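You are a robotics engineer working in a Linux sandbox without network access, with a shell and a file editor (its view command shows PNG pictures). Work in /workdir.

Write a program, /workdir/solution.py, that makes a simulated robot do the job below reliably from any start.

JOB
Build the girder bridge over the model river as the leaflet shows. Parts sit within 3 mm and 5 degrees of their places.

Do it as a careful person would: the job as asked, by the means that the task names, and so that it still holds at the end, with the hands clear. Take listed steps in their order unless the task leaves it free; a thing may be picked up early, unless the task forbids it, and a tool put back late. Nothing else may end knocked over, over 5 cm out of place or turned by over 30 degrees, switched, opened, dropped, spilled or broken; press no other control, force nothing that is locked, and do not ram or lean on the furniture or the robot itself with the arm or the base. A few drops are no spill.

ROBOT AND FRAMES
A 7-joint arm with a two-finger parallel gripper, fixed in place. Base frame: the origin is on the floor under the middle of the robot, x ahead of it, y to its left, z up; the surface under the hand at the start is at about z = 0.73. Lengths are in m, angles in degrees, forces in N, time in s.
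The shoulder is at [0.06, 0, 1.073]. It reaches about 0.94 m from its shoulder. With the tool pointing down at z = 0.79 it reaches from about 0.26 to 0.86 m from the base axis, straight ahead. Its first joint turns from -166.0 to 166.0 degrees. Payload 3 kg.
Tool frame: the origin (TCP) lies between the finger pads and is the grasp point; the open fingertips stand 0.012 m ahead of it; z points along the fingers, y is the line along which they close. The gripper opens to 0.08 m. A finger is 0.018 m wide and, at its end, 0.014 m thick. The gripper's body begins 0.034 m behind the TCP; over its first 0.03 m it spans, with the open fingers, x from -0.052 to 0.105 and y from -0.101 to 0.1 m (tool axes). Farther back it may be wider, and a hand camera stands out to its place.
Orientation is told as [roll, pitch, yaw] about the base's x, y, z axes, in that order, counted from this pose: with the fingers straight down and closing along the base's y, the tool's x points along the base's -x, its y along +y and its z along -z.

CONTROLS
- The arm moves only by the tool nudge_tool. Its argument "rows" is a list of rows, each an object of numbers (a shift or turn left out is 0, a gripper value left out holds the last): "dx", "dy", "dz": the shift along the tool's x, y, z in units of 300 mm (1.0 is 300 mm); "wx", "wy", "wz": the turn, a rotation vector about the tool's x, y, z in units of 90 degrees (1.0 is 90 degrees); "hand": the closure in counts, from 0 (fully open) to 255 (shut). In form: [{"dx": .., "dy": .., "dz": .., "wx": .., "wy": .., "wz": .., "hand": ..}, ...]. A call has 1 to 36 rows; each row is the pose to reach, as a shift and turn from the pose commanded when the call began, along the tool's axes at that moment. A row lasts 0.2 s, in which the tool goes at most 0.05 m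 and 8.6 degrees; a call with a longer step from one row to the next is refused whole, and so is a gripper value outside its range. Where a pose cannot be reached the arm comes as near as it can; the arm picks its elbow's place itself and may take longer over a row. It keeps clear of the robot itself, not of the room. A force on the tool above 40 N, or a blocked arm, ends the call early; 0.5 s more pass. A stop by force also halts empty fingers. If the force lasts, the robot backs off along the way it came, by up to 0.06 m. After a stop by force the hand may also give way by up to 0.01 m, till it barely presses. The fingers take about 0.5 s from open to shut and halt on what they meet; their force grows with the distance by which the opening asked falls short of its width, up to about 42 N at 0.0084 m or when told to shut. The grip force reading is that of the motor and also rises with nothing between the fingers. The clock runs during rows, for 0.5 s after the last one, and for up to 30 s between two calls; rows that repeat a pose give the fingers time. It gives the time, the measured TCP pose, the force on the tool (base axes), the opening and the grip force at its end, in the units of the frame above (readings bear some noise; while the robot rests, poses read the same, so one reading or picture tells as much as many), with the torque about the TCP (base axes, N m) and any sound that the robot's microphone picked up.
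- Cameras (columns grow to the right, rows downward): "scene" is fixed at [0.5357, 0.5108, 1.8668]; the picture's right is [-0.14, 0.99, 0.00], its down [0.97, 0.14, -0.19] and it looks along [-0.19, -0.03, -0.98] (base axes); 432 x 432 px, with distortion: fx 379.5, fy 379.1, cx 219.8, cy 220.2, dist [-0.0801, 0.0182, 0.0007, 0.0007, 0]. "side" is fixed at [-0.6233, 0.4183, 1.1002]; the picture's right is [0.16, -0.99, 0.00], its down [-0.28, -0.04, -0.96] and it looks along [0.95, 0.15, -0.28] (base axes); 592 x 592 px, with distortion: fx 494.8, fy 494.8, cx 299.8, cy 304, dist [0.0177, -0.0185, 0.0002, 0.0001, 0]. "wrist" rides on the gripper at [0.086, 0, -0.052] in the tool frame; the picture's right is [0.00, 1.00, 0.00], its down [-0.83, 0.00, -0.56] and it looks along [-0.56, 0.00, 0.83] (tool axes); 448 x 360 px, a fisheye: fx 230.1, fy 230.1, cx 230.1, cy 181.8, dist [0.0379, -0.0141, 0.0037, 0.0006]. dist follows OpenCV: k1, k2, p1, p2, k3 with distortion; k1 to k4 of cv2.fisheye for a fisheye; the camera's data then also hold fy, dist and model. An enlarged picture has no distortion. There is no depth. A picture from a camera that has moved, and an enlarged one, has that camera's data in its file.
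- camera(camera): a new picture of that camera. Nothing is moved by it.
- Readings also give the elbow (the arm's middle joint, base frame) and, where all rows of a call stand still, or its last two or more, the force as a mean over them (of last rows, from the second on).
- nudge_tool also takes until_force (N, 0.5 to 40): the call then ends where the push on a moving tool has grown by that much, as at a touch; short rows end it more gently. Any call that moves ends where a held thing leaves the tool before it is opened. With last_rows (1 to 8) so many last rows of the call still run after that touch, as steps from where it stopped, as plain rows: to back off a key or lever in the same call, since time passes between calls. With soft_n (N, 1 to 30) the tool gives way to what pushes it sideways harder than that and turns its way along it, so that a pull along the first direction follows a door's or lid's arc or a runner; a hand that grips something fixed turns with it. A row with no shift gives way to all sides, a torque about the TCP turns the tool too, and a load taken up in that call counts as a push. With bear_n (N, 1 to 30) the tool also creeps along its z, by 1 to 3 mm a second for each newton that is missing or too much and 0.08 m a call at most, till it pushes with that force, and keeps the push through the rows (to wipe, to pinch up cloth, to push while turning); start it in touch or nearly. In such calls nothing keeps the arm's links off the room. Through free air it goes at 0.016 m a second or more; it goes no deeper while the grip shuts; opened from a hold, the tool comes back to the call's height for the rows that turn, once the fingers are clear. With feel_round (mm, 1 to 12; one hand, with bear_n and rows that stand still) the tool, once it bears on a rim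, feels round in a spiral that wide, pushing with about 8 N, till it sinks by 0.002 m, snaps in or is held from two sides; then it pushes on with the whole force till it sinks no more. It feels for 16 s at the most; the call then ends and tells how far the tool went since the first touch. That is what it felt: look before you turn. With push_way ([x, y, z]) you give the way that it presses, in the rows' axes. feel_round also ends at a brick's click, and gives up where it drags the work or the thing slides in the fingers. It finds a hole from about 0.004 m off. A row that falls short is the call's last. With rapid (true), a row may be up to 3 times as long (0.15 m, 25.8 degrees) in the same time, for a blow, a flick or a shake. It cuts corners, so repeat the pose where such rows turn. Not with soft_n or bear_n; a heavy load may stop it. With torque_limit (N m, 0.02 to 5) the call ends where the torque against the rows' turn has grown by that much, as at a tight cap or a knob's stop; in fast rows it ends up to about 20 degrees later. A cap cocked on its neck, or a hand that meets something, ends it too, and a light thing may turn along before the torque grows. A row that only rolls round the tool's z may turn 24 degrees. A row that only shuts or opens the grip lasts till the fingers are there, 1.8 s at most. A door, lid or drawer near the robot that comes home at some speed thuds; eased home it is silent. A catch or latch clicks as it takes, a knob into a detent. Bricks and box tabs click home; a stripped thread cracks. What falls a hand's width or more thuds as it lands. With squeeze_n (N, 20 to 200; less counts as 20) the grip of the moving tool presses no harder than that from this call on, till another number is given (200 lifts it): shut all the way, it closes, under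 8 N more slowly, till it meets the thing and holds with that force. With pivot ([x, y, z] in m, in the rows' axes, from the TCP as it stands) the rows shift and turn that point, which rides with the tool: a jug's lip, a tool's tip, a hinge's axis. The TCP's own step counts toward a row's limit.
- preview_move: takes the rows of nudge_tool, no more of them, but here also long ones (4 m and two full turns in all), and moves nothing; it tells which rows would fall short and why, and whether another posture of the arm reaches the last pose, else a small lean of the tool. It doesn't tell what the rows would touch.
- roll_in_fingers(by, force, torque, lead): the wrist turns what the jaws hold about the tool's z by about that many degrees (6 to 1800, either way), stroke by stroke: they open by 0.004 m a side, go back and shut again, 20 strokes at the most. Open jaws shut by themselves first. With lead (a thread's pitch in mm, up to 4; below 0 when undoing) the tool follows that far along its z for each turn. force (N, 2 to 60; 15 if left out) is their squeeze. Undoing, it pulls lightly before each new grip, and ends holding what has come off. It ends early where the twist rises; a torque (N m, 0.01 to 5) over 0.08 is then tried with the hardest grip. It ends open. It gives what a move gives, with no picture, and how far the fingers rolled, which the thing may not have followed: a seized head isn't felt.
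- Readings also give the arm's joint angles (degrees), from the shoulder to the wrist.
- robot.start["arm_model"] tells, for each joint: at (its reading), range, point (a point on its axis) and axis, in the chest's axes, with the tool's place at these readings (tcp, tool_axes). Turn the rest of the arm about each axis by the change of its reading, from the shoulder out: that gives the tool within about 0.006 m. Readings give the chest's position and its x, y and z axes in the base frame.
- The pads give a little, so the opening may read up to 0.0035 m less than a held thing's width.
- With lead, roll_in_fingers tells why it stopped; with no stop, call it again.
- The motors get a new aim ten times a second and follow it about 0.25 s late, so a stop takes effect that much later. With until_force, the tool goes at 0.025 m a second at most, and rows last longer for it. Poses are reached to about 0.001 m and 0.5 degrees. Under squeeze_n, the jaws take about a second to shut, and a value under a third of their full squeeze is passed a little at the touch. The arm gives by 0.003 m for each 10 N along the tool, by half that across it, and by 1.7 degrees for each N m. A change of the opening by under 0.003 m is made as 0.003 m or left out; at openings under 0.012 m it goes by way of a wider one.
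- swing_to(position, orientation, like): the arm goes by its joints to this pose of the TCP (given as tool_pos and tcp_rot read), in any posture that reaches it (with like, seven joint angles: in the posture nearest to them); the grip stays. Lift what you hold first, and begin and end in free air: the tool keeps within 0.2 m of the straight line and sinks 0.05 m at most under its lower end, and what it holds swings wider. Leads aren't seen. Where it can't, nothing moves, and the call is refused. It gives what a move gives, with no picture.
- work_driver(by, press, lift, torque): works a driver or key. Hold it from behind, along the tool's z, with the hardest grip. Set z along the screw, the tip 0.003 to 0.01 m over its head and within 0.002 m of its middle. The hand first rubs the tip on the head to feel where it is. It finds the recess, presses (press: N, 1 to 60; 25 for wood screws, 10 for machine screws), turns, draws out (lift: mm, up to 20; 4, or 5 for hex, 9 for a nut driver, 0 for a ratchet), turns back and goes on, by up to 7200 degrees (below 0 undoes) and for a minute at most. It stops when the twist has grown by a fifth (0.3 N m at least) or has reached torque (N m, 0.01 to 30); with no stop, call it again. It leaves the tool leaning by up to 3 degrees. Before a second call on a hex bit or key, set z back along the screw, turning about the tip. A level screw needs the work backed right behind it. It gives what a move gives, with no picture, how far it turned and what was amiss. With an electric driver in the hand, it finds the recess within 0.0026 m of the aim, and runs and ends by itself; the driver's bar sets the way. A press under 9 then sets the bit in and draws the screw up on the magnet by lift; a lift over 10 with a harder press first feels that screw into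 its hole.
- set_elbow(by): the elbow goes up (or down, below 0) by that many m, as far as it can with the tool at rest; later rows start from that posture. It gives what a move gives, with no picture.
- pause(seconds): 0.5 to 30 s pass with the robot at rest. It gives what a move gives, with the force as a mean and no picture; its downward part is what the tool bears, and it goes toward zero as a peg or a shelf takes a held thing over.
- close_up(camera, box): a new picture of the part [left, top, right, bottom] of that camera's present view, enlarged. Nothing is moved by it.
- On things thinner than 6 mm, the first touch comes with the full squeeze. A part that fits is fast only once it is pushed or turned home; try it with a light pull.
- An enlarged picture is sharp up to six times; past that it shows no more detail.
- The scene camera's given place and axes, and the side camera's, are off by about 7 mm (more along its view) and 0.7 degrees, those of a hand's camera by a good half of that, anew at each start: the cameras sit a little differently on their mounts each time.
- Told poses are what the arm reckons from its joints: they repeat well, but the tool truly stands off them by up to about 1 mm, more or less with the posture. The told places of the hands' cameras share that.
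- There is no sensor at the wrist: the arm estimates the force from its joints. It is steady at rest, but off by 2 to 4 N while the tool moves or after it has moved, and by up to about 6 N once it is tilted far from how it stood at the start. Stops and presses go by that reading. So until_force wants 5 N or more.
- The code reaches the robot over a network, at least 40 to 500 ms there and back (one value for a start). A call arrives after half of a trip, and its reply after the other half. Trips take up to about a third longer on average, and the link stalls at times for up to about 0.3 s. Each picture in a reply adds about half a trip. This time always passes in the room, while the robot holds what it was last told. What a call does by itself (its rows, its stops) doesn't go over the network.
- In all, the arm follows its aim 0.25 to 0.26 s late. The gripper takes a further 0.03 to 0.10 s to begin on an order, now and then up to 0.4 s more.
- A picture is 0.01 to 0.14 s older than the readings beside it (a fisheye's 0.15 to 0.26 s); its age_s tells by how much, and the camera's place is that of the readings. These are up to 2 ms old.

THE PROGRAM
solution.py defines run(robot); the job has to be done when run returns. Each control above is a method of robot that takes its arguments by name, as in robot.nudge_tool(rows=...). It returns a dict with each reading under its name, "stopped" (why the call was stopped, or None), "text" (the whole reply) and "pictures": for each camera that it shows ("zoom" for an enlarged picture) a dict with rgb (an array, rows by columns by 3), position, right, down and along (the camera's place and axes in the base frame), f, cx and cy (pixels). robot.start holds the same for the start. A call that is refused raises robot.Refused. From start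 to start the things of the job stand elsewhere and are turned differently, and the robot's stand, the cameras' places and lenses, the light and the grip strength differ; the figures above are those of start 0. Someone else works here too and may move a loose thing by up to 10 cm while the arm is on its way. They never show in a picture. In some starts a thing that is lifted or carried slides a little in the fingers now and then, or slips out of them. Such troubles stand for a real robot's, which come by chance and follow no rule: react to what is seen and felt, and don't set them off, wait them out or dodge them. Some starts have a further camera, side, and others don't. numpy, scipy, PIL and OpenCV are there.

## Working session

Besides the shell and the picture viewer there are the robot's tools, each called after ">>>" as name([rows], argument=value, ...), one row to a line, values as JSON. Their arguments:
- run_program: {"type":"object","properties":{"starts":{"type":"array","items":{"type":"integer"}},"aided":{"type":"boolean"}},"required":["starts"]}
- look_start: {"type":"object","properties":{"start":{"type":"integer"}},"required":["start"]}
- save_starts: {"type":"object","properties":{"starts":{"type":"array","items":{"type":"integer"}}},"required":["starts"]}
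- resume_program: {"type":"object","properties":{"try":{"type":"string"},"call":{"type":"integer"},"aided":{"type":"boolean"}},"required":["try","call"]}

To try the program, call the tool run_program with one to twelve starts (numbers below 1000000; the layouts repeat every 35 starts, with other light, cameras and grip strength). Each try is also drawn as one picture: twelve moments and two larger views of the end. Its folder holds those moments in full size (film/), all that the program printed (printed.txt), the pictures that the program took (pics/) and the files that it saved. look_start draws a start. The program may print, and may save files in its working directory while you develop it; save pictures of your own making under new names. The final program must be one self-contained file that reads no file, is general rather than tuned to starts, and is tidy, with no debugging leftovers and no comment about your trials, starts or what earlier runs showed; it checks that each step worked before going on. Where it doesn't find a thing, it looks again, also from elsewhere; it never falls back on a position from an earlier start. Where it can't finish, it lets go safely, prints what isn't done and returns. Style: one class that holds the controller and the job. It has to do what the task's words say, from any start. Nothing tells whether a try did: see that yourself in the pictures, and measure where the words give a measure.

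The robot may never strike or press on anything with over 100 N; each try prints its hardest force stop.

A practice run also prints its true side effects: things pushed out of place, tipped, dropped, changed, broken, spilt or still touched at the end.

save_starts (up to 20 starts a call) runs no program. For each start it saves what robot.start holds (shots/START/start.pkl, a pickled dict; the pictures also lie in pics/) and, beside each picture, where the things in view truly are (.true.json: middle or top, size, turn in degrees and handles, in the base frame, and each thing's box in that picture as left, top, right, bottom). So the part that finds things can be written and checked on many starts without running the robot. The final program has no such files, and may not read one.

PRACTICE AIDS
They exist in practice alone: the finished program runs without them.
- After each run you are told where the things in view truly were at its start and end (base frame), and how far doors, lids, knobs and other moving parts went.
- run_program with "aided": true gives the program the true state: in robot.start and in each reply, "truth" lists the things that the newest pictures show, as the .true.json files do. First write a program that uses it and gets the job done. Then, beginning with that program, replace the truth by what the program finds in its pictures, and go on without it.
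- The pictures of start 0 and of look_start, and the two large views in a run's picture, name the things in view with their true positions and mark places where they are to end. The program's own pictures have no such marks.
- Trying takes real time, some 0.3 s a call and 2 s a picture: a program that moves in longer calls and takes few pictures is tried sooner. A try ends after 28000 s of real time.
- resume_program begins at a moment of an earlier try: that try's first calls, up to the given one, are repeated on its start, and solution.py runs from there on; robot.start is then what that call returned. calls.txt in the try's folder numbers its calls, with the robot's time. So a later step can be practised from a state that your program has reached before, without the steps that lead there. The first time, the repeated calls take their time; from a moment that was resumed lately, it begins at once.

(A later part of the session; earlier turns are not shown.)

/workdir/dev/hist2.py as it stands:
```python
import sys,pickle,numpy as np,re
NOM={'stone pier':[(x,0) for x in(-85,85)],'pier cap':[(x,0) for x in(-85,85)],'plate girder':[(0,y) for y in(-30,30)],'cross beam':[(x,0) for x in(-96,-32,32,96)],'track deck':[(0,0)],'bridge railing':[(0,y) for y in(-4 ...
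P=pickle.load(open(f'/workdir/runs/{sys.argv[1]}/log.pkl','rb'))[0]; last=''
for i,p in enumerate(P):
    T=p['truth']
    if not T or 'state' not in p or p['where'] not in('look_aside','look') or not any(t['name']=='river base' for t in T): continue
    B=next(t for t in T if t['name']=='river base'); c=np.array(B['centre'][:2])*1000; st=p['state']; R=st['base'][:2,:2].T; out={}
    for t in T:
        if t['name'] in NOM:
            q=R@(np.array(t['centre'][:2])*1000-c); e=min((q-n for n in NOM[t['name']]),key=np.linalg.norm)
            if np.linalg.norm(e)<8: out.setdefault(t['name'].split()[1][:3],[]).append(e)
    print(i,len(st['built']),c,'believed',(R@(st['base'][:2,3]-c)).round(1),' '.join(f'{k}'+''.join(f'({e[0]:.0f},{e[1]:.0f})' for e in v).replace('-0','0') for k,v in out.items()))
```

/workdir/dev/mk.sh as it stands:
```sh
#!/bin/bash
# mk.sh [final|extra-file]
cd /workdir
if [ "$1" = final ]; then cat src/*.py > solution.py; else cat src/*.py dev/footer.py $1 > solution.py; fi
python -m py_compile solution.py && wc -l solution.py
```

```bash
cd /workdir && python dev/resume.py 039_start1006 135 && dev/mk.sh dev/res.py && sed -n 427,433p runs/039_start1006/calls.txt | cut -c1-120
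```

```text
call 430 look_closely built 12
1732 solution.py
427 661.9 s nudge_tool
428 662.0 s close_up
429 664.4 s nudge_tool
430 664.5 s close_up
431 695.5 s nudge_tool
432 696.4 s nudge_tool
433 696.5 s preview_move
```

>>> resume_program(try="039_start1006", call=429, aided=true)

```text
start 1006: the program ran to its end; ended at 750 s after 33 calls; force stops 0; side effects: none; picture: runs/040_start1006/film.png
truly, at the start (base frame, m): river base middle [0.646, 0.052, 0.742], turned -18.0 degrees; stone pier middle [0.519, 0.416, 0.765], turned 142.0 degrees; pier cap middle [0.69, 0.347, 0.746], turned -176.0 degrees; plate girder middle [0.782, 0.339, 0.757], turned -90.0 degrees; cross beam middle [0.593, 0.312, 0.748], turned 63.0 degrees; cross beam middle [0.542, 0.243, 0.748], turned -69.0 degrees; bridge railing middle [0.74, 0.339, 0.758], turned -90.0 degrees; stone pier middle [0.546, -0.342, 0.765], turned 121.0 degrees; pier cap middle [0.549, -0.26, 0.746], turned -100.0 degrees; plate girder middle [0.764, -0.269, 0.757], turned -100.0 degrees; cross beam middle [0.523, -0.177, 0.748], turned 77.0 degrees; cross beam middle [0.515, -0.213, 0.748], turned 82.0 degrees; bridge railing middle [0.723, -0.261, 0.758], turned -100.0 degrees; track deck middle [0.659, -0.25, 0.747], turned -100.0 degrees; bridge deck board middle [0.65, -0.248, 0.743], turned -100.0 degrees
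truly, at the end (base frame, m): river base middle [0.646, 0.052, 0.742], turned -18.0 degrees; stone pier middle [0.565, 0.078, 0.773], turned 162.0 degrees; pier cap middle [0.566, 0.078, 0.8], turned 162.0 degrees; plate girder middle [0.656, 0.08, 0.815], turned 162.0 degrees; cross beam middle [0.616, 0.062, 0.831], turned -17.0 degrees; cross beam middle [0.555, 0.082, 0.831], turned -17.0 degrees; bridge railing middle [0.659, 0.095, 0.85], turned -18.0 degrees; stone pier middle [0.727, 0.026, 0.773], turned 162.0 degrees; pier cap middle [0.726, 0.026, 0.8], turned -18.0 degrees; plate girder middle [0.638, 0.023, 0.815], turned 162.0 degrees; cross beam middle [0.738, 0.022, 0.831], turned 163.0 degrees; cross beam middle [0.677, 0.042, 0.831], turned 162.0 degrees; bridge railing middle [0.633, 0.009, 0.85], turned 162.0 degrees; track deck middle [0.647, 0.052, 0.838], turned 162.0 degrees; bridge leaflet middle [1.004, 0.03, 0.863], turned -89.0 degrees; bridge parts board middle [0.666, 0.34, 0.743], turned -90.0 degrees
The bridge is built.
```

```bash
cd /workdir && cut -c1-190 runs/040_start1006/log.txt; for s in 1035 1039; do python dev/hist2.py 039_start$s | cut -c1-60; done
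```

```text
[  649] == complete track 12
[  717]   plan 14.95 grasp [-98 0 27.3][180 -20 0] open 43.0 direct
[  721]   #3 nudge 24 [] t=700.2 [548.6 114.7 930] [15.1, 22.9, 143.3] e [-0.5 0.6 0.4 -0.1 0.2 0.1] F [-1 0 1] w 42.8 q [6 1 134 -39 47 -92] 
[  722]   #4 nudge 4 [] t=701.7 [540.9 120.6 932.7] [21.9, 20.0, 158.8] e [-0.3 0.3 0.7 -0.1 -0.1 0] F [0 0 1] w 42.8 q [5 2 135 -41 49 -104] 
[  723]   #5 pic 0 creep [0.4 1 0 -0.1 -0.3 -0.1]
[  725]   #6 nudge 8 [] t=704.1 [534.9 84.1 910.2] [-6.3, 20.5, 158.8] e [-0.3 0.3 -0.1 0 -0.1 0.1] F [-1 0 0] w 42.8 q [2 -4 152 -33 6 -122] 
[  725]   #7 pic 1 creep [-0.3 -0.1 -0.1 0 0.1 0]
[  726]   locate track 1.0 [-1 0.3 1.2 0.3 0.1 0.1] [647.1 52.3 833.5][6 -0.2 -19] m=0.70/0.26 n=1093
[  727]   #8 nudge 2 [] t=705.8 [537.4 82.8 901.5] [-6.3, 20.5, 158.8] e [-0.6 0.9 0.6 -0.2 0.1 0] F [-1 0 0] w 42.8 q [4 -4 151 -36 5 -120] 
[  729]   #9 nudge 5 ['until'] t=708.2 [554.3 83.5 860.6] [-6.8, 20.6, 158.7] e [-0.4 -0.1 0.4 0 0.4 0] F [0 -2 0] w 42.8 q [13 -12 146 -48 0 -109] 
[  732]   #10 nudge 2 ['squee'] t=709.5 [554.2 83.1 860.4] [-6.8, 20.2, 158.8] e [-0.4 0.3 0.6 0.1 -0.1 0] F [-1 -2 1] w 35.0 q [13 -10 146 -46 0 -110] 
[  734]   #11 nudge 4 [] t=710.9 [553 80.6 882.3] [-6.8, 20.1, 158.7] e [-0.7 0.7 0.6 0 -0.1 0.1] F [0 0 0] w 35.0 q [9 -3 148 -38 3 -118] 
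[  740]   #12 nudge 24 [] t=716.7 [710.8 23.8 945.2] [6.3, 11.2, 10.5] e [0.4 0.8 0.3 0.3 -0.1 -0.1] F [-1 0 -1] w 35.0 q [33 -10 89 10 71 -14] 
[  742]   #13 nudge 6 [] t=718.5 [740.2 17.2 925.8] [-0.1, 20.4, -18.6] e [-0.3 -0.3 0.6 0.1 0.2 -0.1] F [-2 0 -1] w 35.0 q [46 -13 69 15 86 12] 
[  743]   #14 pic 2 creep [-0.1 -1.2 0.1 0.2 0.2 0.1]
[  744]   hold [0.6 0 1 -0.4 -1.3 0.5] m=0.64/0.12 n=950
[  745]   base [-0.8 0 -0.2 0 0 -0.2] m=0.65
[  749]   #15 nudge 6 ['until'] t=723.2 [740.2 20 873.5] [0.0, 20.7, -18.1] e [-0.3 -0.2 0.4 0 -0.4 -0.1] F [-2 0 -1] w 35.0 q [50 -12 70 15 81 11] 
[  750]   #16 pic 3 creep [0.2 -0.1 -0.1 0 0 0]
[  751]   hold [0.1 0 -0.1 -0.1 -0.2 0] m=0.64/0.12 n=945
[  752]   base [1 0.2 0.6 0 -0.1 0.1] m=0.61
[  754]   #17 nudge 2 [] t=726.3 [740.8 20.1 871.6] [-0.3, 21.5, -18.2] e [-0.1 -0.2 0.5 0 -0.2 0] F [-2 0 -2] w 35.0 q [51 -12 69 15 82 12] 
[  755]   #18 nudge 2 ['until'] t=727.4 [740.8 20.1 859.6] [-0.3, 21.6, -18.2] e [0.2 -0.1 0.2 0 0.1 0.1] F [-2 0 -2] w 35.0 q [52 -12 69 15 81 12] 
[  756]   #19 nudge 2 [] t=728.4 [740.8 20.3 860.8] [-0.3, 21.5, -18.2] e [0.1 0.1 0.6 0 0 0.1] F [-2 0 -2] w 35.0 q [52 -12 69 15 82 12] 
[  758]   #20 nudge 2 [] t=730.2 [740.8 20.3 860.7] [-0.3, 21.5, -18.2] e [0 0.1 0.7 0 0 0.1] F [-2 0 -1] w 42.0 q [52 -12 69 15 82 12] 
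[  759]   #21 nudge 5 [] t=732.0 [760 14.1 912.8] [-0.3, 21.5, -18.2] e [0.4 -0.2 -0.1 0 0 0.1] F [-2 0 -2] w 42.0 q [54 -12 58 15 91 13] 
[  760]   #22 pic 4 creep [-0.2 0.2 0.2 0.1 0 0]
[  761]   #24 nudge 8 [] t=734.5 [754.8 -25.9 930.7] [27.7, 21.5, -18.1] e [0.1 -0.1 0.2 0.1 0 0] F [-3 -1 -2] w 42.0 q [45 -5 73 34 82 2] 
[  762]   #25 pic 5 creep [0 0.4 -0.2 0 -0.1 0]
[  764]   base [-0.2 0.2 -0.4 0 0.1 0.1] m=0.58
[  764]   misfit track 0.24 [0.2 0.2 -0.2 0.2 -0.3 -0.2] [647.3 50.9 830.2][0.2 -0.3 -18.8] m=0.70/0.26 n=1112
[  767]   #27 nudge 11 [] t=740.5 [606.5 46.8 994.7] [0.4, -1.2, 5.0] e [0 -0.2 0.7 -0.1 -0.2 0.1] F [-1 0 0] w 80.0 q [5 -7 125 1 49 -1] 
[  768]   #28 pic 6 creep [0.1 -0.5 0.1 -0.1 0.1 0]
[  769]   #30 nudge 8 [] t=743.1 [708.1 57.3 990.2] [0.0, 21.2, 5.0] e [-0.2 -0.1 0.5 -0.1 -0.1 0] F [-3 0 -1] w 80.0 q [37 -6 74 3 90 -2] 
[  770]   #31 pic 7 creep [0.6 0 -0.1 0 0 0]
[  772]   base [-0.1 -0.7 -0.4 0.1 0 -0.1] m=0.61
[  773]   misfit railing 0.27 [0 0 0.7 0.5 -0.1 0] [632.2 7.4 831.7][0.5 -0.1 -18.6] m=0.60/0.17 n=924
[  774]   misfit railing 0.39 [-0.9 -0.3 0.5 0 0.1 0] [660 92.7 831.6][0 0.1 -18.7] m=0.64/0.21 n=1175
[  775]   misfit track 0.23 [0 0.2 -0.3 0.1 -0.3 -0.1] [646.7 50.2 829.6][0.2 -0.3 -18.7] m=0.75/0.37 n=1439
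[  778]   #32 nudge 2 [] t=749.6 [708.1 57.3 990.3] [0.0, 21.1, 5.0] e [-0.2 -0.1 0.4 -0.1 -0.2 0] F [-3 0 -1] w 80.0 q [37 -6 74 3 90 -2] 
[  779]   #33 nudge 1 [] t=750.4 [708.1 57.3 990.3] [0.0, 21.1, 5.0] e [-0.2 -0.1 0.4 -0.1 -0.2 0] F [-3 0 -1] w 80.0 q [37 -6 74 3 90 -2] 
[  779] end
4 0 [221. 482.] believed [-0.5  0.2] 
22 1 [221. 479.] believed [0.1 0.8] pie(0,0)
30 2 [221. 479.] believed [0.1 0.9] pie(0,0)(0,0)
36 3 [221. 479.] believed [-0.6  0.9] pie(0,0)(0,0) cap(-1,1
44 4 [221. 479.] believed [-0.3  0.2] pie(0,0)(0,0) cap(-1,1
50 5 [221. 479.] believed [-0.8  1.1] pie(0,0)(0,0) cap(-1,1
56 6 [221. 479.] believed [-0.6  1.2] pie(0,0)(0,0) cap(-1,1
62 7 [221. 479.] believed [-0.6  1.2] pie(0,0)(0,0) cap(-1,1
70 8 [221. 479.] believed [-1.1  0.6] pie(0,0)(0,0) cap(-1,0
76 9 [221. 479.] believed [-1.8  0.9] pie(0,0)(0,0) cap(-1,1
82 10 [221. 479.] believed [-0.6  0.6] pie(0,0)(0,0) cap(-1,
88 11 [221. 479.] believed [-1.2  1. ] pie(0,0)(0,0) cap(-1,
97 12 [221. 479.] believed [-1.2  0.9] pie(0,0)(0,0) cap(-1,
106 13 [221. 479.] believed [-0.6  0.9] pie(0,0)(0,0) cap(-1
108 13 [221. 479.] believed [-0.3  0.7] pie(0,0)(0,0) cap(-1
4 0 [557. 380.] believed [-0.3 -0.1] 
20 1 [555. 381.] believed [0.7 1.2] pie(0,1)
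28 2 [555. 381.] believed [1.1 0.2] pie(0,-1)(0,0)
34 2 [555. 381.] believed [1.1 0.2] pie(0,-1)(0,0)
42 3 [555. 381.] believed [0.7 0.9] pie(0,-1)(0,0) cap(0,1)
48 4 [555. 381.] believed [1.1 0.2] pie(0,-1)(0,0) cap(1,0)(
54 5 [555. 381.] believed [0.6 0.5] pie(0,-1)(0,0) cap(0,0)(
60 6 [555. 381.] believed [ 1.1 -0.4] pie(0,-1)(0,0) cap(1,0
66 7 [555. 381.] believed [0.6 0.6] pie(0,-1)(0,0) cap(1,-1)
72 8 [555. 381.] believed [ 0.7 -0.3] pie(0,-1)(0,0) cap(1,-
78 9 [555. 381.] believed [0.8 0.6] pie(0,-1)(0,0) cap(1,-1)
84 10 [555. 381.] believed [0.1 0.3] pie(0,-1)(0,0) cap(0,0)
90 11 [555. 381.] believed [-0.2 -0.9] pie(0,-1)(0,0) cap(0,
101 12 [555. 381.] believed [-0.2 -0.2] pie(0,-1)(0,1) cap(0
110 13 [555. 381.] believed [ 0.3 -0.5] pie(0,-1)(0,0) cap(0
112 13 [555. 381.] believed [ 0.2 -0.1] pie(0,-1)(0,0) cap(0
```

```bash
cd /workdir; ls; cat dev/mk.sh; wc -l src/*.py
```

```text
__pycache__
dev
pics
runs
shots
solution.py
src
src_v1
src_v2
src_v3
src_v4
src_v5
src_v6
src_v7
src_v8
start0
tmp
#!/bin/bash
# mk.sh [final|extra-file]
cd /workdir
if [ "$1" = final ]; then cat src/*.py > solution.py; else cat src/*.py dev/footer.py $1 > solution.py; fi
python -m py_compile solution.py && wc -l solution.py
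   80 src/a_head.py
  157 src/b_shapes.py
  337 src/c_vision.py
  224 src/d_plan.py
  813 src/e_main.py
 1611 total
```

```bash
cd /workdir; cat src/a_head.py src/b_shapes.py
```

```text
"""Builds the girder bridge: piers, caps, girders, cross beams, track and railings.

Every thing is known by its shape. The wrist camera finds it by fitting the shape's
edges to pictures; the same shapes keep the hand clear of what stands around.
Lengths are in mm and angles in degrees, except where the robot is spoken to.
"""
from functools import cache, partial
from itertools import islice, product
from types import SimpleNamespace as Record

import cv2
import numpy as np
from scipy.spatial.transform import Rotation

TABLE = 730.0
SHOULDER = np.array([60.0, 0.0, 1073.0])
X, Y, Z = np.eye(3)


# ---------------------------------------------------------------- poses

def frame(place=(0, 0, 0), axes=np.eye(3)):
    pose = np.eye(4)
    pose[:3, :3], pose[:3, 3] = axes, place
    return pose


def shift(x=0.0, y=0.0, z=0.0):
    return frame((x, y, z))


def turn(axis, degrees=1.0):
    vector = np.multiply(axis, degrees, dtype=float)
    return frame(axes=Rotation.from_rotvec(vector, degrees=True).as_matrix())


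def inv(pose):
    return np.linalg.inv(pose)


def apply(pose, points):
    return points @ pose[:3, :3].T + pose[:3, 3]


def step_of(pose):
    """The shift and the rotation vector that make up a pose."""
    return np.r_[pose[:3, 3], Rotation.from_matrix(pose[:3, :3]).as_rotvec(degrees=True)]


def pose_of(step):
    return frame(step[:3]) @ turn(step[3:])


def gap(first, second):
    """The distance and the angle between two poses."""
    step = step_of(inv(first) @ second)
    return np.linalg.norm(step[:3]), np.linalg.norm(step[3:])


def heading(vector):
    return np.degrees(np.arctan2(vector[1], vector[0]))


def levelled(pose):
    """The level pose on the table with the same place and heading."""
    return shift(*pose[:2, 3], TABLE) @ turn(Z, heading(pose[:, 0]))


def wrap(degrees):
    return (degrees + 180) % 360 - 180


def unit(vectors):
    return vectors / (np.linalg.norm(vectors, axis=-1, keepdims=True) + 1e-12)


def without(items, unwanted):
    return [item for item in items if item is not unwanted]


# ---------------------------------------------------------------- shapes

def block(x, y, z, chamfer=0.0, skin=True):
    """A box. A single number spans both sides; the chamfer is on top, or below if negative."""
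    spans = [(-s, s) if np.isscalar(s) else s for s in (x, y, z)]
    low, high = np.array(spans, float).T
    return Record(low=low, high=high, chamfer=chamfer, skin=skin)


def mirrored(*blocks):
    """The blocks with their mirror images in x and y."""
    found = {}
    for b, sx, sy in product(blocks, (1, -1), (1, -1)):
        ends = np.sort([b.low * (sx, sy, 1), b.high * (sx, sy, 1)], axis=0)
        found[tuple(ends.flat)] = block(*ends.T, b.chamfer, b.skin)
    return list(found.values())


def planes_of(b):
    """Rows (n, d) such that n.p <= d inside the block."""
    up, end = (1, b.high[2]) if b.chamfer >= 0 else (-1, -b.low[2])
    rows = [np.r_[s * axis, max(s * axis @ b.low, s * axis @ b.high)]
            for axis, s in product((X, Y, Z), (1, -1))]
    rows += [(row + (0, 0, up, end - abs(b.chamfer))) / 2 ** 0.5 for row in rows[:4]]
    return np.array(rows)


def edges_of(b):
    cut = abs(b.chamfer)
    levels = [(b.low[2], 0), (b.high[2], 0)]
    if b.chamfer > 0:
        levels[1:] = [(b.high[2] - cut, 0), (b.high[2], cut)]
    elif b.chamfer < 0:
        levels[:1] = [(b.low[2], cut), (b.low[2] + cut, 0)]
    rings = []
    for z, inset in levels:
        (x0, y0), (x1, y1) = b.low[:2] + inset, b.high[:2] - inset
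        rings.append(np.array([(x0, y0, z), (x1, y0, z), (x1, y1, z), (x0, y1, z)]))
    edges = [pair for ring in rings for pair in zip(ring, np.roll(ring, 1, axis=0))]
    return edges + [pair for lower, upper in zip(rings, rings[1:]) for pair in zip(lower, upper)]


def inside(planes, points):
    return (points @ planes[..., :3].transpose(0, 2, 1) <= planes[:, None, :, 3]).all(2).any(0)


def make_solid(blocks):
    """A union of blocks, as far as it hides other things or stands in the way."""
    lows, highs = np.array([b.low for b in blocks]), np.array([b.high for b in blocks])
    low, high = lows.min(0), highs.max(0)
    return Record(lows=lows, highs=highs, low=low, high=high, middle=(low + high) / 2,
                  vertices=np.array([list(product(*zip(b.low, b.high))) for b in blocks]),
                  planes=np.array([planes_of(b) for b in blocks]))


def edge_points(blocks, planes, spacing, holes):
    """Points on the creases of a union of blocks and on the rims of its holes, with their directions."""
    points, ways = [], []
    for start, end in (edge for b in blocks for edge in edges_of(b)):
        length = np.linalg.norm(end - start)
        count = int(np.ceil(length / spacing)) + (length < 6) if length > 3 else 0
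        points += [start + (end - start) * (k + 0.5) / count for k in range(count)]
        ways += [(end - start) / length] * count
    points, first = np.unique(np.round(points, 3), axis=0, return_index=True)
    ways = np.array(ways)[first]
    across = unit(np.cross(ways, (0.3, 0.5, 0.7)))
    filled = sum(inside(planes, points + 0.2 * (np.cos(a) * across + np.sin(a) * np.cross(ways, across)))
                 for a in np.arange(24) * np.pi / 12)
    crease = (abs(filled - 12) > 1) & (filled < 23)
    points, ways = list(points[crease]), list(ways[crease])
    for (x, z, radius), side, angle in product(holes, (1, -1), np.arange(12) * np.pi / 6):
        points.append((side * x + radius * np.cos(angle), radius * np.sin(angle), z))
        ways.append((-np.sin(angle), np.cos(angle), 0))
    return np.array(points), np.array(ways)


def skin_points(blocks, planes, spacing):
    """Points on the bare faces of the blocks that carry the thing's colour, with their normals."""
    points, normals = [], []
    for b, axis, side in product([b for b in blocks if b.skin], range(3), (0, 1)):
        counts = np.ceil((b.high - b.low) / spacing).astype(int)
        for share in product(*[[side] if k == axis else (np.arange(n) + 0.5) / n for k, n in enumerate(counts)]):
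            points.append(b.low + (b.high - b.low) * share)
            normals.append(np.eye(3)[axis] * (2 * side - 1))
    points, normals = np.array(points), np.array(normals)
    bare = ~inside(planes, points + 0.2 * normals)
    return points[bare], normals[bare]


def make_shape(name, blocks, tint, spacing=3.0, holes=()):
    """A solid that can also be recognised: by its edges and by its tint."""
    shape = make_solid(blocks)
    shape.name, shape.tint = name, tint
    shape.points, shape.ways = edge_points(blocks, shape.planes, spacing, holes)
    shape.skin, shape.normals = skin_points(blocks, shape.planes, 4 * spacing)
    return shape


def with_edges(shape, index):
    """The shape with these of its edge points only."""
    return Record(**{**vars(shape), 'points': shape.points[index], 'ways': shape.ways[index]})


def assembly(things):
    """One shape for the edges of several (shape, pose) pairs that stand square to each other."""
    whole = Record(name='bridge', middle=np.zeros(3), low=np.full(3, -200), high=np.full(3, 200))
    whole.points = np.vstack([apply(pose, shape.points) for shape, pose in things])
    whole.ways = np.vstack([shape.ways @ pose[:3, :3].T for shape, pose in things])
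    whole.planes = np.vstack([shape.planes * (1, 1, 1, -1) @ inv(pose) * (1, 1, 1, -1) for shape, pose in things])
    return whole


# A tint holds the ranges of log(red / green), log(blue / green) and log(green), less those of wood.
GREEN = (-1.0, -0.25), (-1.5, 0.0), (-1.5, 1.5)
RED = (0.4, 2.0), (-0.2, 0.4), (-2.0, 0.5)
BLUE = (-0.6, -0.26), (0.36, 0.9), (-1.8, 0.2)
GREY = (-0.34, -0.11), (0.18, 0.45), (-0.6, 2.0)
CREAM = (-0.3, -0.11), (0.07, 0.21), (-0.4, 2.0)
WOOD = (-0.08, 0.15), (-0.25, 0.12), (-1.0, 1.0)
DARK = (-0.1, 0.3), (-0.1, 0.35), (-3.0, -0.6)

# Each part lies along its x, is gripped across its y and has its lowest point at z = 0.
BASE = make_shape('base', mirrored(
    block((60, 145), 65, (0, 15)), block(60, 65, (0, 15), skin=False),
    block((63.5, 68.5), 45.5, (15, 24), 1.8, False), block((101.5, 106.5), 45.5, (15, 24), 1.8, False),
    block((63.5, 106.5), (40.5, 45.5), (15, 24), 1.8, False)), GREEN, 6)
PIER = make_shape('pier', mirrored(
    block(40, 16.1, (0.5, 45.6)), block((10.2, 15.8), 2.8, (45.6, 54.2), skin=False)), GREY)
CAP = make_shape('cap', mirrored(
    block(45, 19, (0, 10)), block((22.5, 26.5), 14, (10, 17), 1.3), block((33.5, 37.5), 14, (10, 17), 1.3)),
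    CREAM, holes=[(13, 10, 3.4)])
GIRDER = make_shape('girder', mirrored(
    block(115, 3, (6, 30)), block((104.5, 114), 3, (0, 6), -2), block(25.5, 3, (30, 38), 1.4),
    block((38.5, 89.5), 3, (30, 38), 1.4), block((102.5, 115), 3, (30, 38), 1.4)), RED)
BEAM = make_shape('cross beam', mirrored(
    block(26.5, 6, (0, 5)), block(36, 6, (5, 14)), block((33.5, 36), 6, (0, 5)),
    block((29.5, 36), 6, (14, 20), 1.3), block((36, 52), 6, (0, 20))), BLUE, holes=[(45, 20, 2.8)])
TRACK = make_shape('track', mirrored(
    block(115, 29, (5, 9), skin=False), block((102.5, 111.5), 22, (0, 5), -2, False),
    block(115, (16, 18), (12, 17.5), skin=False),
    *[block((x - 4.5, x + 4.5), 27, (9, 12)) for x in range(0, 109, 18)]), DARK, 6)
RAILING = make_shape('railing', mirrored(
    block((94.2, 97.8), 1.8, (0, 10)), block(102, 3, (10, 16)), block(102, 2.5, (34, 38)), block(22, 2.5, (16, 34)),
    block((22, 98), 1.2, (24, 26.4)), *[block((x - 2, x + 2), 2, (16, 34)) for x in (48, 74, 99.6)]), GREY)
BEVELLED_RAILING = make_shape('railing', [
    block(102, 3.1, (10.25, 16), 0.25), block(102, 2.1, (16, 34), 0.25), block(102, 2.6, (34.25, 38), 0.25)], GREY, 0.8)
RAILING_ENDS = with_edges(BEVELLED_RAILING, abs(BEVELLED_RAILING.points[:, 0]) > 101)
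BOARD = make_shape('board', [
    block(125, 155, (0, 8)), block(121, (149, 155), (8, 26)),
    *[block((x - 10, x + 10), (66, 82), (8, 19)) for x in (-96, 96)],
    *[block((x - 5, x + 5), (y - 3, y + 3), (8, 22)) for x in (-85, 85) for y in (109.5, 122.5)]], WOOD, 8)
LEAFLET = make_shape('leaflet', [block(210, (0, 297), (-2, 0))], GREY, 12)
LEAFLET_LEAN = shift(z=8) @ turn(X, 60)
WALL = make_solid([block(2000, (0, 500), (0, 2000))])
TABLE_TOP = make_solid([block(2000, 2000, (-500, 0))])
```

```bash
cd /workdir; cat src/c_vision.py
```

```text
# ---------------------------------------------------------------- seeing

OPPONENT = np.array([[0.33, 0.34, 0.33], [1.2, -1.2, 0], [0.5, 0.5, -1.0]], np.float32)

# Doubts: shifts along and turns about three axes.
ON_TABLE = (20, 20, 0.5, 0.1, 0.1, 10)
LYING = (10, 10, 3, 4, 4, 10)
FALLEN = (10, 10, 6, 8, 8, 10)
UNMOVED = (1.5, 1.5, 1, 0.7, 0.7, 0.7)


def camera_of(picture):
    axes = Rotation.from_matrix(np.array([picture[k] for k in ('right', 'down', 'along')]).T).as_matrix()
    return frame(np.multiply(picture['position'], 1000), axes)


def make_view(picture, mount=np.eye(4)):
    """A pinhole picture with its camera (corrected by 'mount'), its colour slopes and its tints."""
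    told = camera_of(picture)
    rgb = picture['rgb'].astype(np.float32)
    fine, soft = (cv2.GaussianBlur(rgb, (0, 0), sigma) for sigma in (0.7, 2.0))
    red, green, blue = np.log(fine + 8).transpose(2, 0, 1)
    tints = np.dstack([red - green, blue - green, green])
    wood = tints[(red - green > 0.05) & (red - green < 0.5) & (blue - green < -0.22)]
    tints -= np.median(wood, axis=0) if len(wood) > 2000 else (0.18, -0.36, 4.8)
    return Record(told=told, camera=told @ mount, f=picture['f'], centre=np.array([picture['cx'], picture['cy']]),
                  size=len(rgb), light=soft + 14, tints=tints, hand=[],
                  du=cv2.Sobel(fine, -1, 1, 0) / 8, dv=cv2.Sobel(fine, -1, 0, 1) / 8)


def project(view, points):
    """Pixels and depths of points given in the base frame."""
    local = (points - view.camera[:3, 3]) @ view.camera[:3, :3]
    depth = np.maximum(local[..., 2], 1.0)
    return local[..., :2] / depth[..., None] * view.f + view.centre, depth


def sample(image, pixels):
    grid = pixels.reshape(len(pixels), -1, 2).astype(np.float32)
    values = cv2.remap(image, grid, None, cv2.INTER_LINEAR, borderMode=cv2.BORDER_CONSTANT)
    return values.reshape(pixels.shape[:-1] + image.shape[2:])


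def hidden(points, eye, things):
    """Which points lie behind one of the things, (shape, pose) pairs, as seen from the eye."""
    covered = np.zeros(len(points), bool)
    for shape, pose in things:
        local, source = apply(inv(pose), points), apply(inv(pose), eye)
        rays = unit(local - source)
        to_middle = shape.middle - source
        aside = np.linalg.norm(np.cross(rays, to_middle), axis=1)
        near = np.flatnonzero(~covered & (aside < np.linalg.norm(shape.high - shape.middle)))
        normals, bounds = shape.planes[..., :3].reshape(-1, 3), shape.planes[..., 3].ravel() - 0.08
        for some in np.array_split(near, len(near) * len(bounds) // 100000 + 1):
            rate = normals @ (source - local[some]).T + 1e-9
            reach = ((bounds[:, None] - normals @ local[some].T) / rate).reshape(len(shape.planes), 10, len(some))
            entering = rate.reshape(reach.shape) < 0
            enter, leave = np.where(entering, reach, 0).max(1), np.where(entering, 1, reach).min(1)
            covered[some] = (enter < leave).any(0)
    return covered


def in_sight(view, points, things):
    pixels, depth = project(view, points)
    seen = (depth > 20) & (pixels > 3).all(1) & (pixels < view.size - 4).all(1)
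    seen[seen] = ~hidden(points[seen], view.camera[:3, 3], things + view.hand)
    return seen


def likeness(tints, tint):
    """1 where the colour lies in the tint's range, fading to 0 outside it."""
    low, high = np.array(tint, np.float32).T
    outside = np.maximum(np.maximum(low - tints, tints - high), 0)
    return np.exp(-(outside ** 2).sum(-1) / 0.05 ** 2)


def evidence(contrast):
    return contrast ** 2 / (contrast ** 2 + 0.05 ** 2)


def find_edges(view, pixels, normals, spread):
    """Looks along the normals for edges; gives the likely offset to one, and the belief in it."""
    pitch = 0.5 if spread < 3 else 1.0
    count = int((2.5 * spread + 1) / pitch) + 1
    offsets = np.arange(-count, count + 1) * pitch
    lines = pixels[:, None] + offsets[:, None] * normals[:, None]
    du, dv, light = (sample(image, lines) for image in (view.du, view.dv, view.light))
    nu, nv = normals.T[..., None, None].astype(np.float32)
    across, along = du * nu + dv * nv, dv * nu - du * nv
    height = np.linalg.norm(across @ OPPONENT.T, axis=2)
    before, here, after = height[:, :-2], height[:, 1:-1], height[:, 2:]
    peak = (here > before) & (here >= after)
    place = offsets[1:-1] + peak * pitch * 0.5 * (before - after) / np.minimum(before + after - 2 * here, -1e-6)
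    contrast = [np.linalg.norm(slope / (light + 1) @ OPPONENT.T, axis=2)[:, 1:-1] for slope in (across, along)]
    weight = peak * evidence(np.maximum(contrast[0] - contrast[1], 0)) * np.exp(-0.5 * (place / spread) ** 2)
    total = weight.sum(1)
    return (weight ** 2 * place).sum(1) / ((weight ** 2).sum(1) + 1e-9), np.minimum(total, weight.max(1))


def visible_edges(view, shape, pose, others):
    points, ways = apply(pose, shape.points), shape.ways @ pose[:3, :3].T
    sideways = np.linalg.norm(np.cross(ways, unit(points - view.camera[:3, 3])), axis=1) > 0.2
    return np.flatnonzero(sideways & in_sight(view, points, [(shape, pose), *others]))


def edge_equations(view, points, ways, about, spread):
    """Pixel offsets of edge points, their weights, and how they change with a step of the
    thing (along the axes of the pose 'about') and with a step of the camera."""
    pixels, depth = project(view, points)
    normals = unit((project(view, points + 0.1 * ways)[0] - pixels) @ [[0, 1], [-1, 0]])
    width = np.clip(spread * view.f / np.median(depth), 1.0, 14.0)
    offsets, belief = find_edges(view, pixels, normals, width)
    lean = -((pixels - view.centre) * normals).sum(1, keepdims=True)
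    slope = np.hstack([view.f * normals, lean]) / depth[:, None] @ view.camera[:3, :3].T
    rates = []
    for pose in (about, view.camera):
        twist = np.radians(np.cross(points - pose[:3, 3], slope))
        rates.append(np.hstack([slope @ pose[:3, :3], twist @ pose[:3, :3]]))
    return offsets, belief, width, np.hstack([rates[0], -rates[1]])


def fit(shape, pose, views, doubt, spread=3.0, axes=None, others=(), mount_doubt=None):
    """Moves a shape until its edges lie on those of the pictures.

    'pose' is where it is expected and 'doubt' by how much that may be off (three shifts and
    three turns along 'axes', the base's if left out). 'spread' is how far to look for the
    edges. With 'mount_doubt', the camera's place on the hand is corrected in the same fit.
    The result's match tells how well its edges show on average, and its support how much
    more they show in sum than edges would by chance.
    """
    about = frame(apply(pose, shape.middle)) if axes is None else axes
    mount = inv(views[0].told) @ views[0].camera
    stiffness = np.r_[doubt, mount_doubt if mount_doubt else [1e-6] * 6] ** -2.0
    state = np.zeros(12)
    spreads = np.r_[np.geomspace(spread, 0.3, max(2, int(2.5 * np.log2(spread / 0.3)))), 0.3, 0.3]
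    for turn_number, spread in enumerate(spreads):
        moved = about @ pose_of(state[:6])
        now = moved @ inv(about) @ pose
        if turn_number in (0, len(spreads) // 2):
            chosen = [visible_edges(view, shape, now, others) for view in views]
        matrix, vector, beliefs = np.diag(stiffness), -stiffness * state, [np.zeros(0)]
        for view, index in zip(views, chosen):
            if mount_doubt:
                view.camera = view.told @ mount @ pose_of(state[6:])
            if len(index):
                offsets, belief, width, rates = edge_equations(
                    view, apply(now, shape.points[index]), shape.ways[index] @ now[:3, :3].T,
                    frame(moved[:3, 3], about[:3, :3]), spread)
                weights = belief * min(1, 80 / len(index)) / (0.25 + 0.15 * width ** 2)
                matrix += rates.T * weights @ rates
                vector += rates.T @ (weights * offsets)
                beliefs.append(belief)
        state += np.linalg.solve(matrix, vector)
    beliefs = np.concatenate(beliefs)
    return Record(shape=shape, pose=about @ pose_of(state[:6]) @ inv(about) @ pose, count=len(beliefs),
                  match=beliefs.sum() / (len(beliefs) + 1), support=(beliefs - 0.25).sum() / len(shape.points),
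                  mount=mount @ pose_of(state[6:]))


def top_and_ring(shape, pose):
    """Points on the coloured faces that look up, and points in a ring just around them."""
    top = shape.skin[shape.normals @ pose[2, :3] > 0.4]
    up = (abs(pose[2, :3]) / (shape.high - shape.low)).argmax()
    shares = np.array([s for s in product(np.linspace(-1, 1, 5), repeat=3) if s[up] == 0 and max(np.abs(s)) == 1])
    ring = shape.middle + shares * (shape.high - shape.middle + 6)
    ring[:, up] = top[:, up].mean() if len(top) else 0
    return apply(pose, top), apply(pose, ring)


def colour_match(view, shape, pose, others=()):
    """How well the shape's tint shows on it and not around it, where no other thing accounts for it."""
    eye, alike, total = view.camera[:3, 3], [thing for thing in others if thing[0].tint is shape.tint], 0
    for points, sign in zip(top_and_ring(shape, pose), (1, -0.6)):
        points = points[in_sight(view, points, [(shape, pose), *others])]
        if len(points):
            pixels = project(view, points)[0]
            # Wood in a glare looks as pale as the palest parts.
            glare = (sample(view.light, pixels)[:, 1] > 260) & (sign < 0)
            weights = 1 - 0.8 * (glare | hidden(3 * points - 2 * eye, eye, alike))
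            total += sign * np.mean(weights * likeness(sample(view.tints, pixels), shape.tint))
    return total


def best_fit(shape, starts, views, doubt, spreads=(2,), axes=None, others=()):
    """The best of the fits from several starts, of which the first is the expected pose.

    Its score tells how well its edges and its colour show; its merit, by which rival fits
    are ranked, also counts how many edges it accounts for.
    """
    results = [fit(shape, start, views, doubt, spread, axes, others) for start, spread in product(starts, spreads)]
    for result in results:
        result.colour = np.mean([colour_match(view, shape, result.pose, others) for view in views])
        result.score = result.match * result.colour
        result.merit = result.support / len(views) * (0.3 + max(result.colour, 0))
    return max(results, key=lambda result: result.merit * (1 - 0.008 * sum(gap(result.pose, starts[0]))))


def end_face_match(view, pose):
    """Whether the face of a railing's near end would show at this pose, and how nearly in one colour."""
    eye = apply(inv(pose), view.camera[:3, 3])
    face = np.array([*product([np.sign(eye[0]) * RAILING.high[0]], (-1, 1), (11.5, 13, 14.5, 19, 25, 31, 36))])
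    tints = sample(view.tints, project(view, apply(pose, face))[0][None])[0]
    unlike = np.minimum(abs(tints - np.median(tints, axis=0)).sum(1) / 0.3, 1).mean()
    return (heading((abs(eye) - RAILING.high)[[2, 0]]) > 10) * max(1 - 2.5 * unlike, 0.1)


def fit_held(shape, hold, tool, views, credit=lambda pose: 1):
    """The best fit of a part that was last seen at 'hold' in the tool's frame, and may have slid between the pads."""
    # Only the edges that run from pad to pad show such a slide well, so they count several times.
    crosswise = abs(shape.ways @ hold[1, :3]) > 0.9
    shape = with_edges(shape, np.repeat(np.arange(len(crosswise)), np.where(crosswise, 4, 1)))

    def tries(pose, *slides):
        return [fit(shape, tool @ shift(x, 0, z) @ turn(Y, pitch) @ pose, views, (1.5, 0.5, 1.5, 0.4, 1, 0.4), 1.2, tool)
                for x, z, pitch in product(*slides)]

    def worth(result):
        slide, shown = sum(gap(tool, result.pose @ inv(hold))), min(result.count / (results[0].count + 1) + 0.2, 1)
        return max(result.match - 0.25, 0.01) * shown * (1 - 0.008 * slide) * credit(result.pose)

    results = tries(hold, (0, 4, -4), (0, 4), (0, 3, -3, 6, -6))
    if max(results, key=worth).match < 0.47:
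        results += tries(hold, (0, 5, -5, 10, -10), (0, 4, 8), (0, 5, -5, 9, -9, 13, -13))
    results += tries(inv(tool) @ max(results, key=worth).pose, (0, 1.7, -1.7), (0, 1.5, -1.5), (0.5, -0.5))
    return max(results, key=worth)


def swung(shape, pose, vector):
    """The pose turned about the middle of the shape's body."""
    middle = (shape.skin.min(0) + shape.skin.max(0)) / 2
    return pose @ frame(middle) @ turn(vector) @ frame(-middle)


def resting(shape, roll, pitch, height):
    """The pose of a shape that is rolled and pitched, with its lowest point at a height over the origin."""
    tipped = turn(Y, pitch) @ turn(X, roll)
    return shift(*-apply(tipped, shape.middle)[:2], height - apply(tipped, shape.vertices)[..., 2].min()) @ tipped


def plan_maps(view, grid, level):
    """The picture laid out on a level grid: edge evidence in eight directions, and the tints."""
    fine = cv2.resize(grid, None, fx=2, fy=2)
    pixels = project(view, np.dstack([fine, np.full(fine.shape[:2], level)]))[0].astype(np.float32)
    du, dv = (sample(slope / view.light @ OPPONENT.T, pixels) for slope in (view.du, view.dv))
    uu, uv, vv = ((a * b).sum(2) for a, b in ((du, du), (du, dv), (dv, dv)))
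    east, north = (np.gradient(pixels, axis=k) for k in (1, 0))
    edges = []
    for angle in np.arange(8, dtype=np.float32) * np.pi / 8:
        u, v = unit(np.cos(angle) * east + np.sin(angle) * north).transpose(2, 0, 1)
        along = u * u * uu + 2 * u * v * uv + v * v * vv
        contrast = np.maximum(np.sqrt(abs(uu + vv - along)) - np.sqrt(abs(along)), 0)
        edges.append(cv2.GaussianBlur(cv2.dilate(evidence(contrast), None), (0, 0), 1.0)[::2, ::2].copy())
    return edges, sample(view.tints, pixels[::2, ::2])


def sweep(shape, rest, grid, margin, layers_at, count):
    """Tries a resting shape at every heading and every inner place of a grid; gives the likeliest, with their votes."""
    points, ways = apply(rest, shape.points), shape.ways @ rest[:3, :3].T
    seen = ~hidden(points, np.array([0, 0, TABLE + 500]), [(shape, rest)]) & (abs(ways[:, 2]) < 0.6)
    choose = np.random.default_rng(0).permutation
    index = choose(np.flatnonzero(seen))[:80]
    top, ring = top_and_ring(shape, rest)
    top = choose(top)[:24]
    points, angles = np.vstack([points[index], top, ring]), heading(ways[index].T)
    weights = np.r_[[1 / len(index)] * len(index), [0.8 / max(len(top), 1)] * len(top), [-0.4 / len(ring)] * len(ring)]
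    cell, size = grid[0, 1, 0] - grid[0, 0, 0], len(grid) - 2 * margin
    layers = [layers_at(level) for level in np.round(points[:, 2] / (4 * cell)) * 4 * cell]
    radius = np.linalg.norm(points[:, :2], axis=1).max()
    best, best_yaw = np.zeros((2, size, size), np.float32)
    for yaw in np.arange(0, 180 if abs(rest[2, 2]) > 0.999 and not shape.middle[1] else 360, 115 * cell / radius):
        cells = np.round(apply(turn(Z, yaw), points)[:, :2] / cell).astype(int) + margin
        kinds = np.r_[np.round((angles + yaw) / 22.5).astype(int) % 8, [8] * (len(top) + len(ring))]
        total = np.zeros((size, size), np.float32)
        for (i, j), layer, kind, weight in zip(cells, layers, kinds, weights):
            cv2.scaleAdd(layer[kind][j:j + size, i:i + size], weight, total, total)
        best_yaw[total > best] = yaw
        np.maximum(best, total, out=best)
    found = []
    for _ in range(count):
        j, i = np.unravel_index(best.argmax(), best.shape)
        found.append((best[j, i], shift(*grid[j + margin, i + margin]) @ turn(Z, best_yaw[j, i]) @ rest))
        cv2.circle(best, (int(i), int(j)), 6, 0, -1)
    return found


def detect(views, shape, rests, centre, reach, cell=2.5, count=4, doubt=FALLEN, others=()):
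    """Fits of the shape in pictures, the best first."""
    radius = max(np.linalg.norm(apply(rest, shape.vertices)[..., :2], axis=2).max() for rest in rests)
    margin = int((radius + 12) / cell) + 2
    line = np.arange(-int(reach / cell) - margin, int(reach / cell) + margin + 1) * float(cell)
    grid = np.stack(np.meshgrid(centre[0] + line, centre[1] + line), axis=2)

    @cache
    def layers_at(level):
        edges, tints = zip(*[plan_maps(view, grid, level) for view in views])
        return [*np.mean(edges, axis=0), np.mean([likeness(tint, shape.tint) for tint in tints], axis=0)]

    guesses = [guess for rest in rests for guess in sweep(shape, rest, grid, margin, layers_at, count)]
    poses = []
    for vote, pose in sorted(guesses, key=lambda guess: -guess[0]):
        rivals = sum(np.linalg.norm(apply(pose, shape.middle) - apply(other, shape.middle)) < 25 for other in poses)
        if vote > 0.6 and rivals < 4 and len(poses) < 4 * count:
            poses.append(pose)
    results = [best_fit(shape, [pose], views, doubt, (0.6 * cell, 1.6 * cell), others=others) for pose in poses]
    results.sort(key=lambda result: -result.merit)
    return [one for k, one in enumerate(results) if all(max(gap(one.pose, better.pose)) > 3 for better in results[:k])]


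def polish(found, views, others):
    """Tries a doubtful fit again, tilted and shifted a little."""
    if found.score > 0.48:
        return found
    starts = [swung(found.shape, found.pose, vector) for vector in (0 * X, 14 * X, -14 * X, 3 * Y, -3 * Y)]
    aside = np.cross(Z, found.pose[:3, 0])
    starts += [frame(step) @ found.pose for step in (4 * Z, -4 * Z, 5 * aside, -5 * aside)]
    return best_fit(found.shape, starts, views, FALLEN, others=others)


def find_wall(view, board, side):
    """Where a wall meets the table beside a board (side: +1 or -1 along its x), or None."""
    best, wall = 0.45, None
    distances, along = np.arange(130, 600, 2.0), np.arange(-250, 151, 20.0)
    points = np.stack(np.broadcast_arrays(along[None] * -side, distances[:, None], 0.0), axis=2).reshape(-1, 3)
    for angle in range(-20, 21):
        axes = board @ turn(Z, angle - 90 * side)
        spots = apply(axes, points)
        seen = in_sight(view, spots, []).reshape(len(distances), -1)
        tints = sample(view.tints, project(view, spots)[0][None])[0]
        grey = (tints[:, 1] > 0.09).reshape(seen.shape) & seen
        for k in range(5, len(distances) - 40):
            beyond = grey[k:k + 40].sum() / (seen[k:k + 40].sum() + 30)
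            step = (grey[k:k + 4].sum() - grey[k - 4:k].sum()) / (seen[k:k + 4].sum() + 5)
            if beyond > 0.8 and step > best:
                best, wall = step, axes @ shift(0, distances[k] - 1, 0)
    return wall
```

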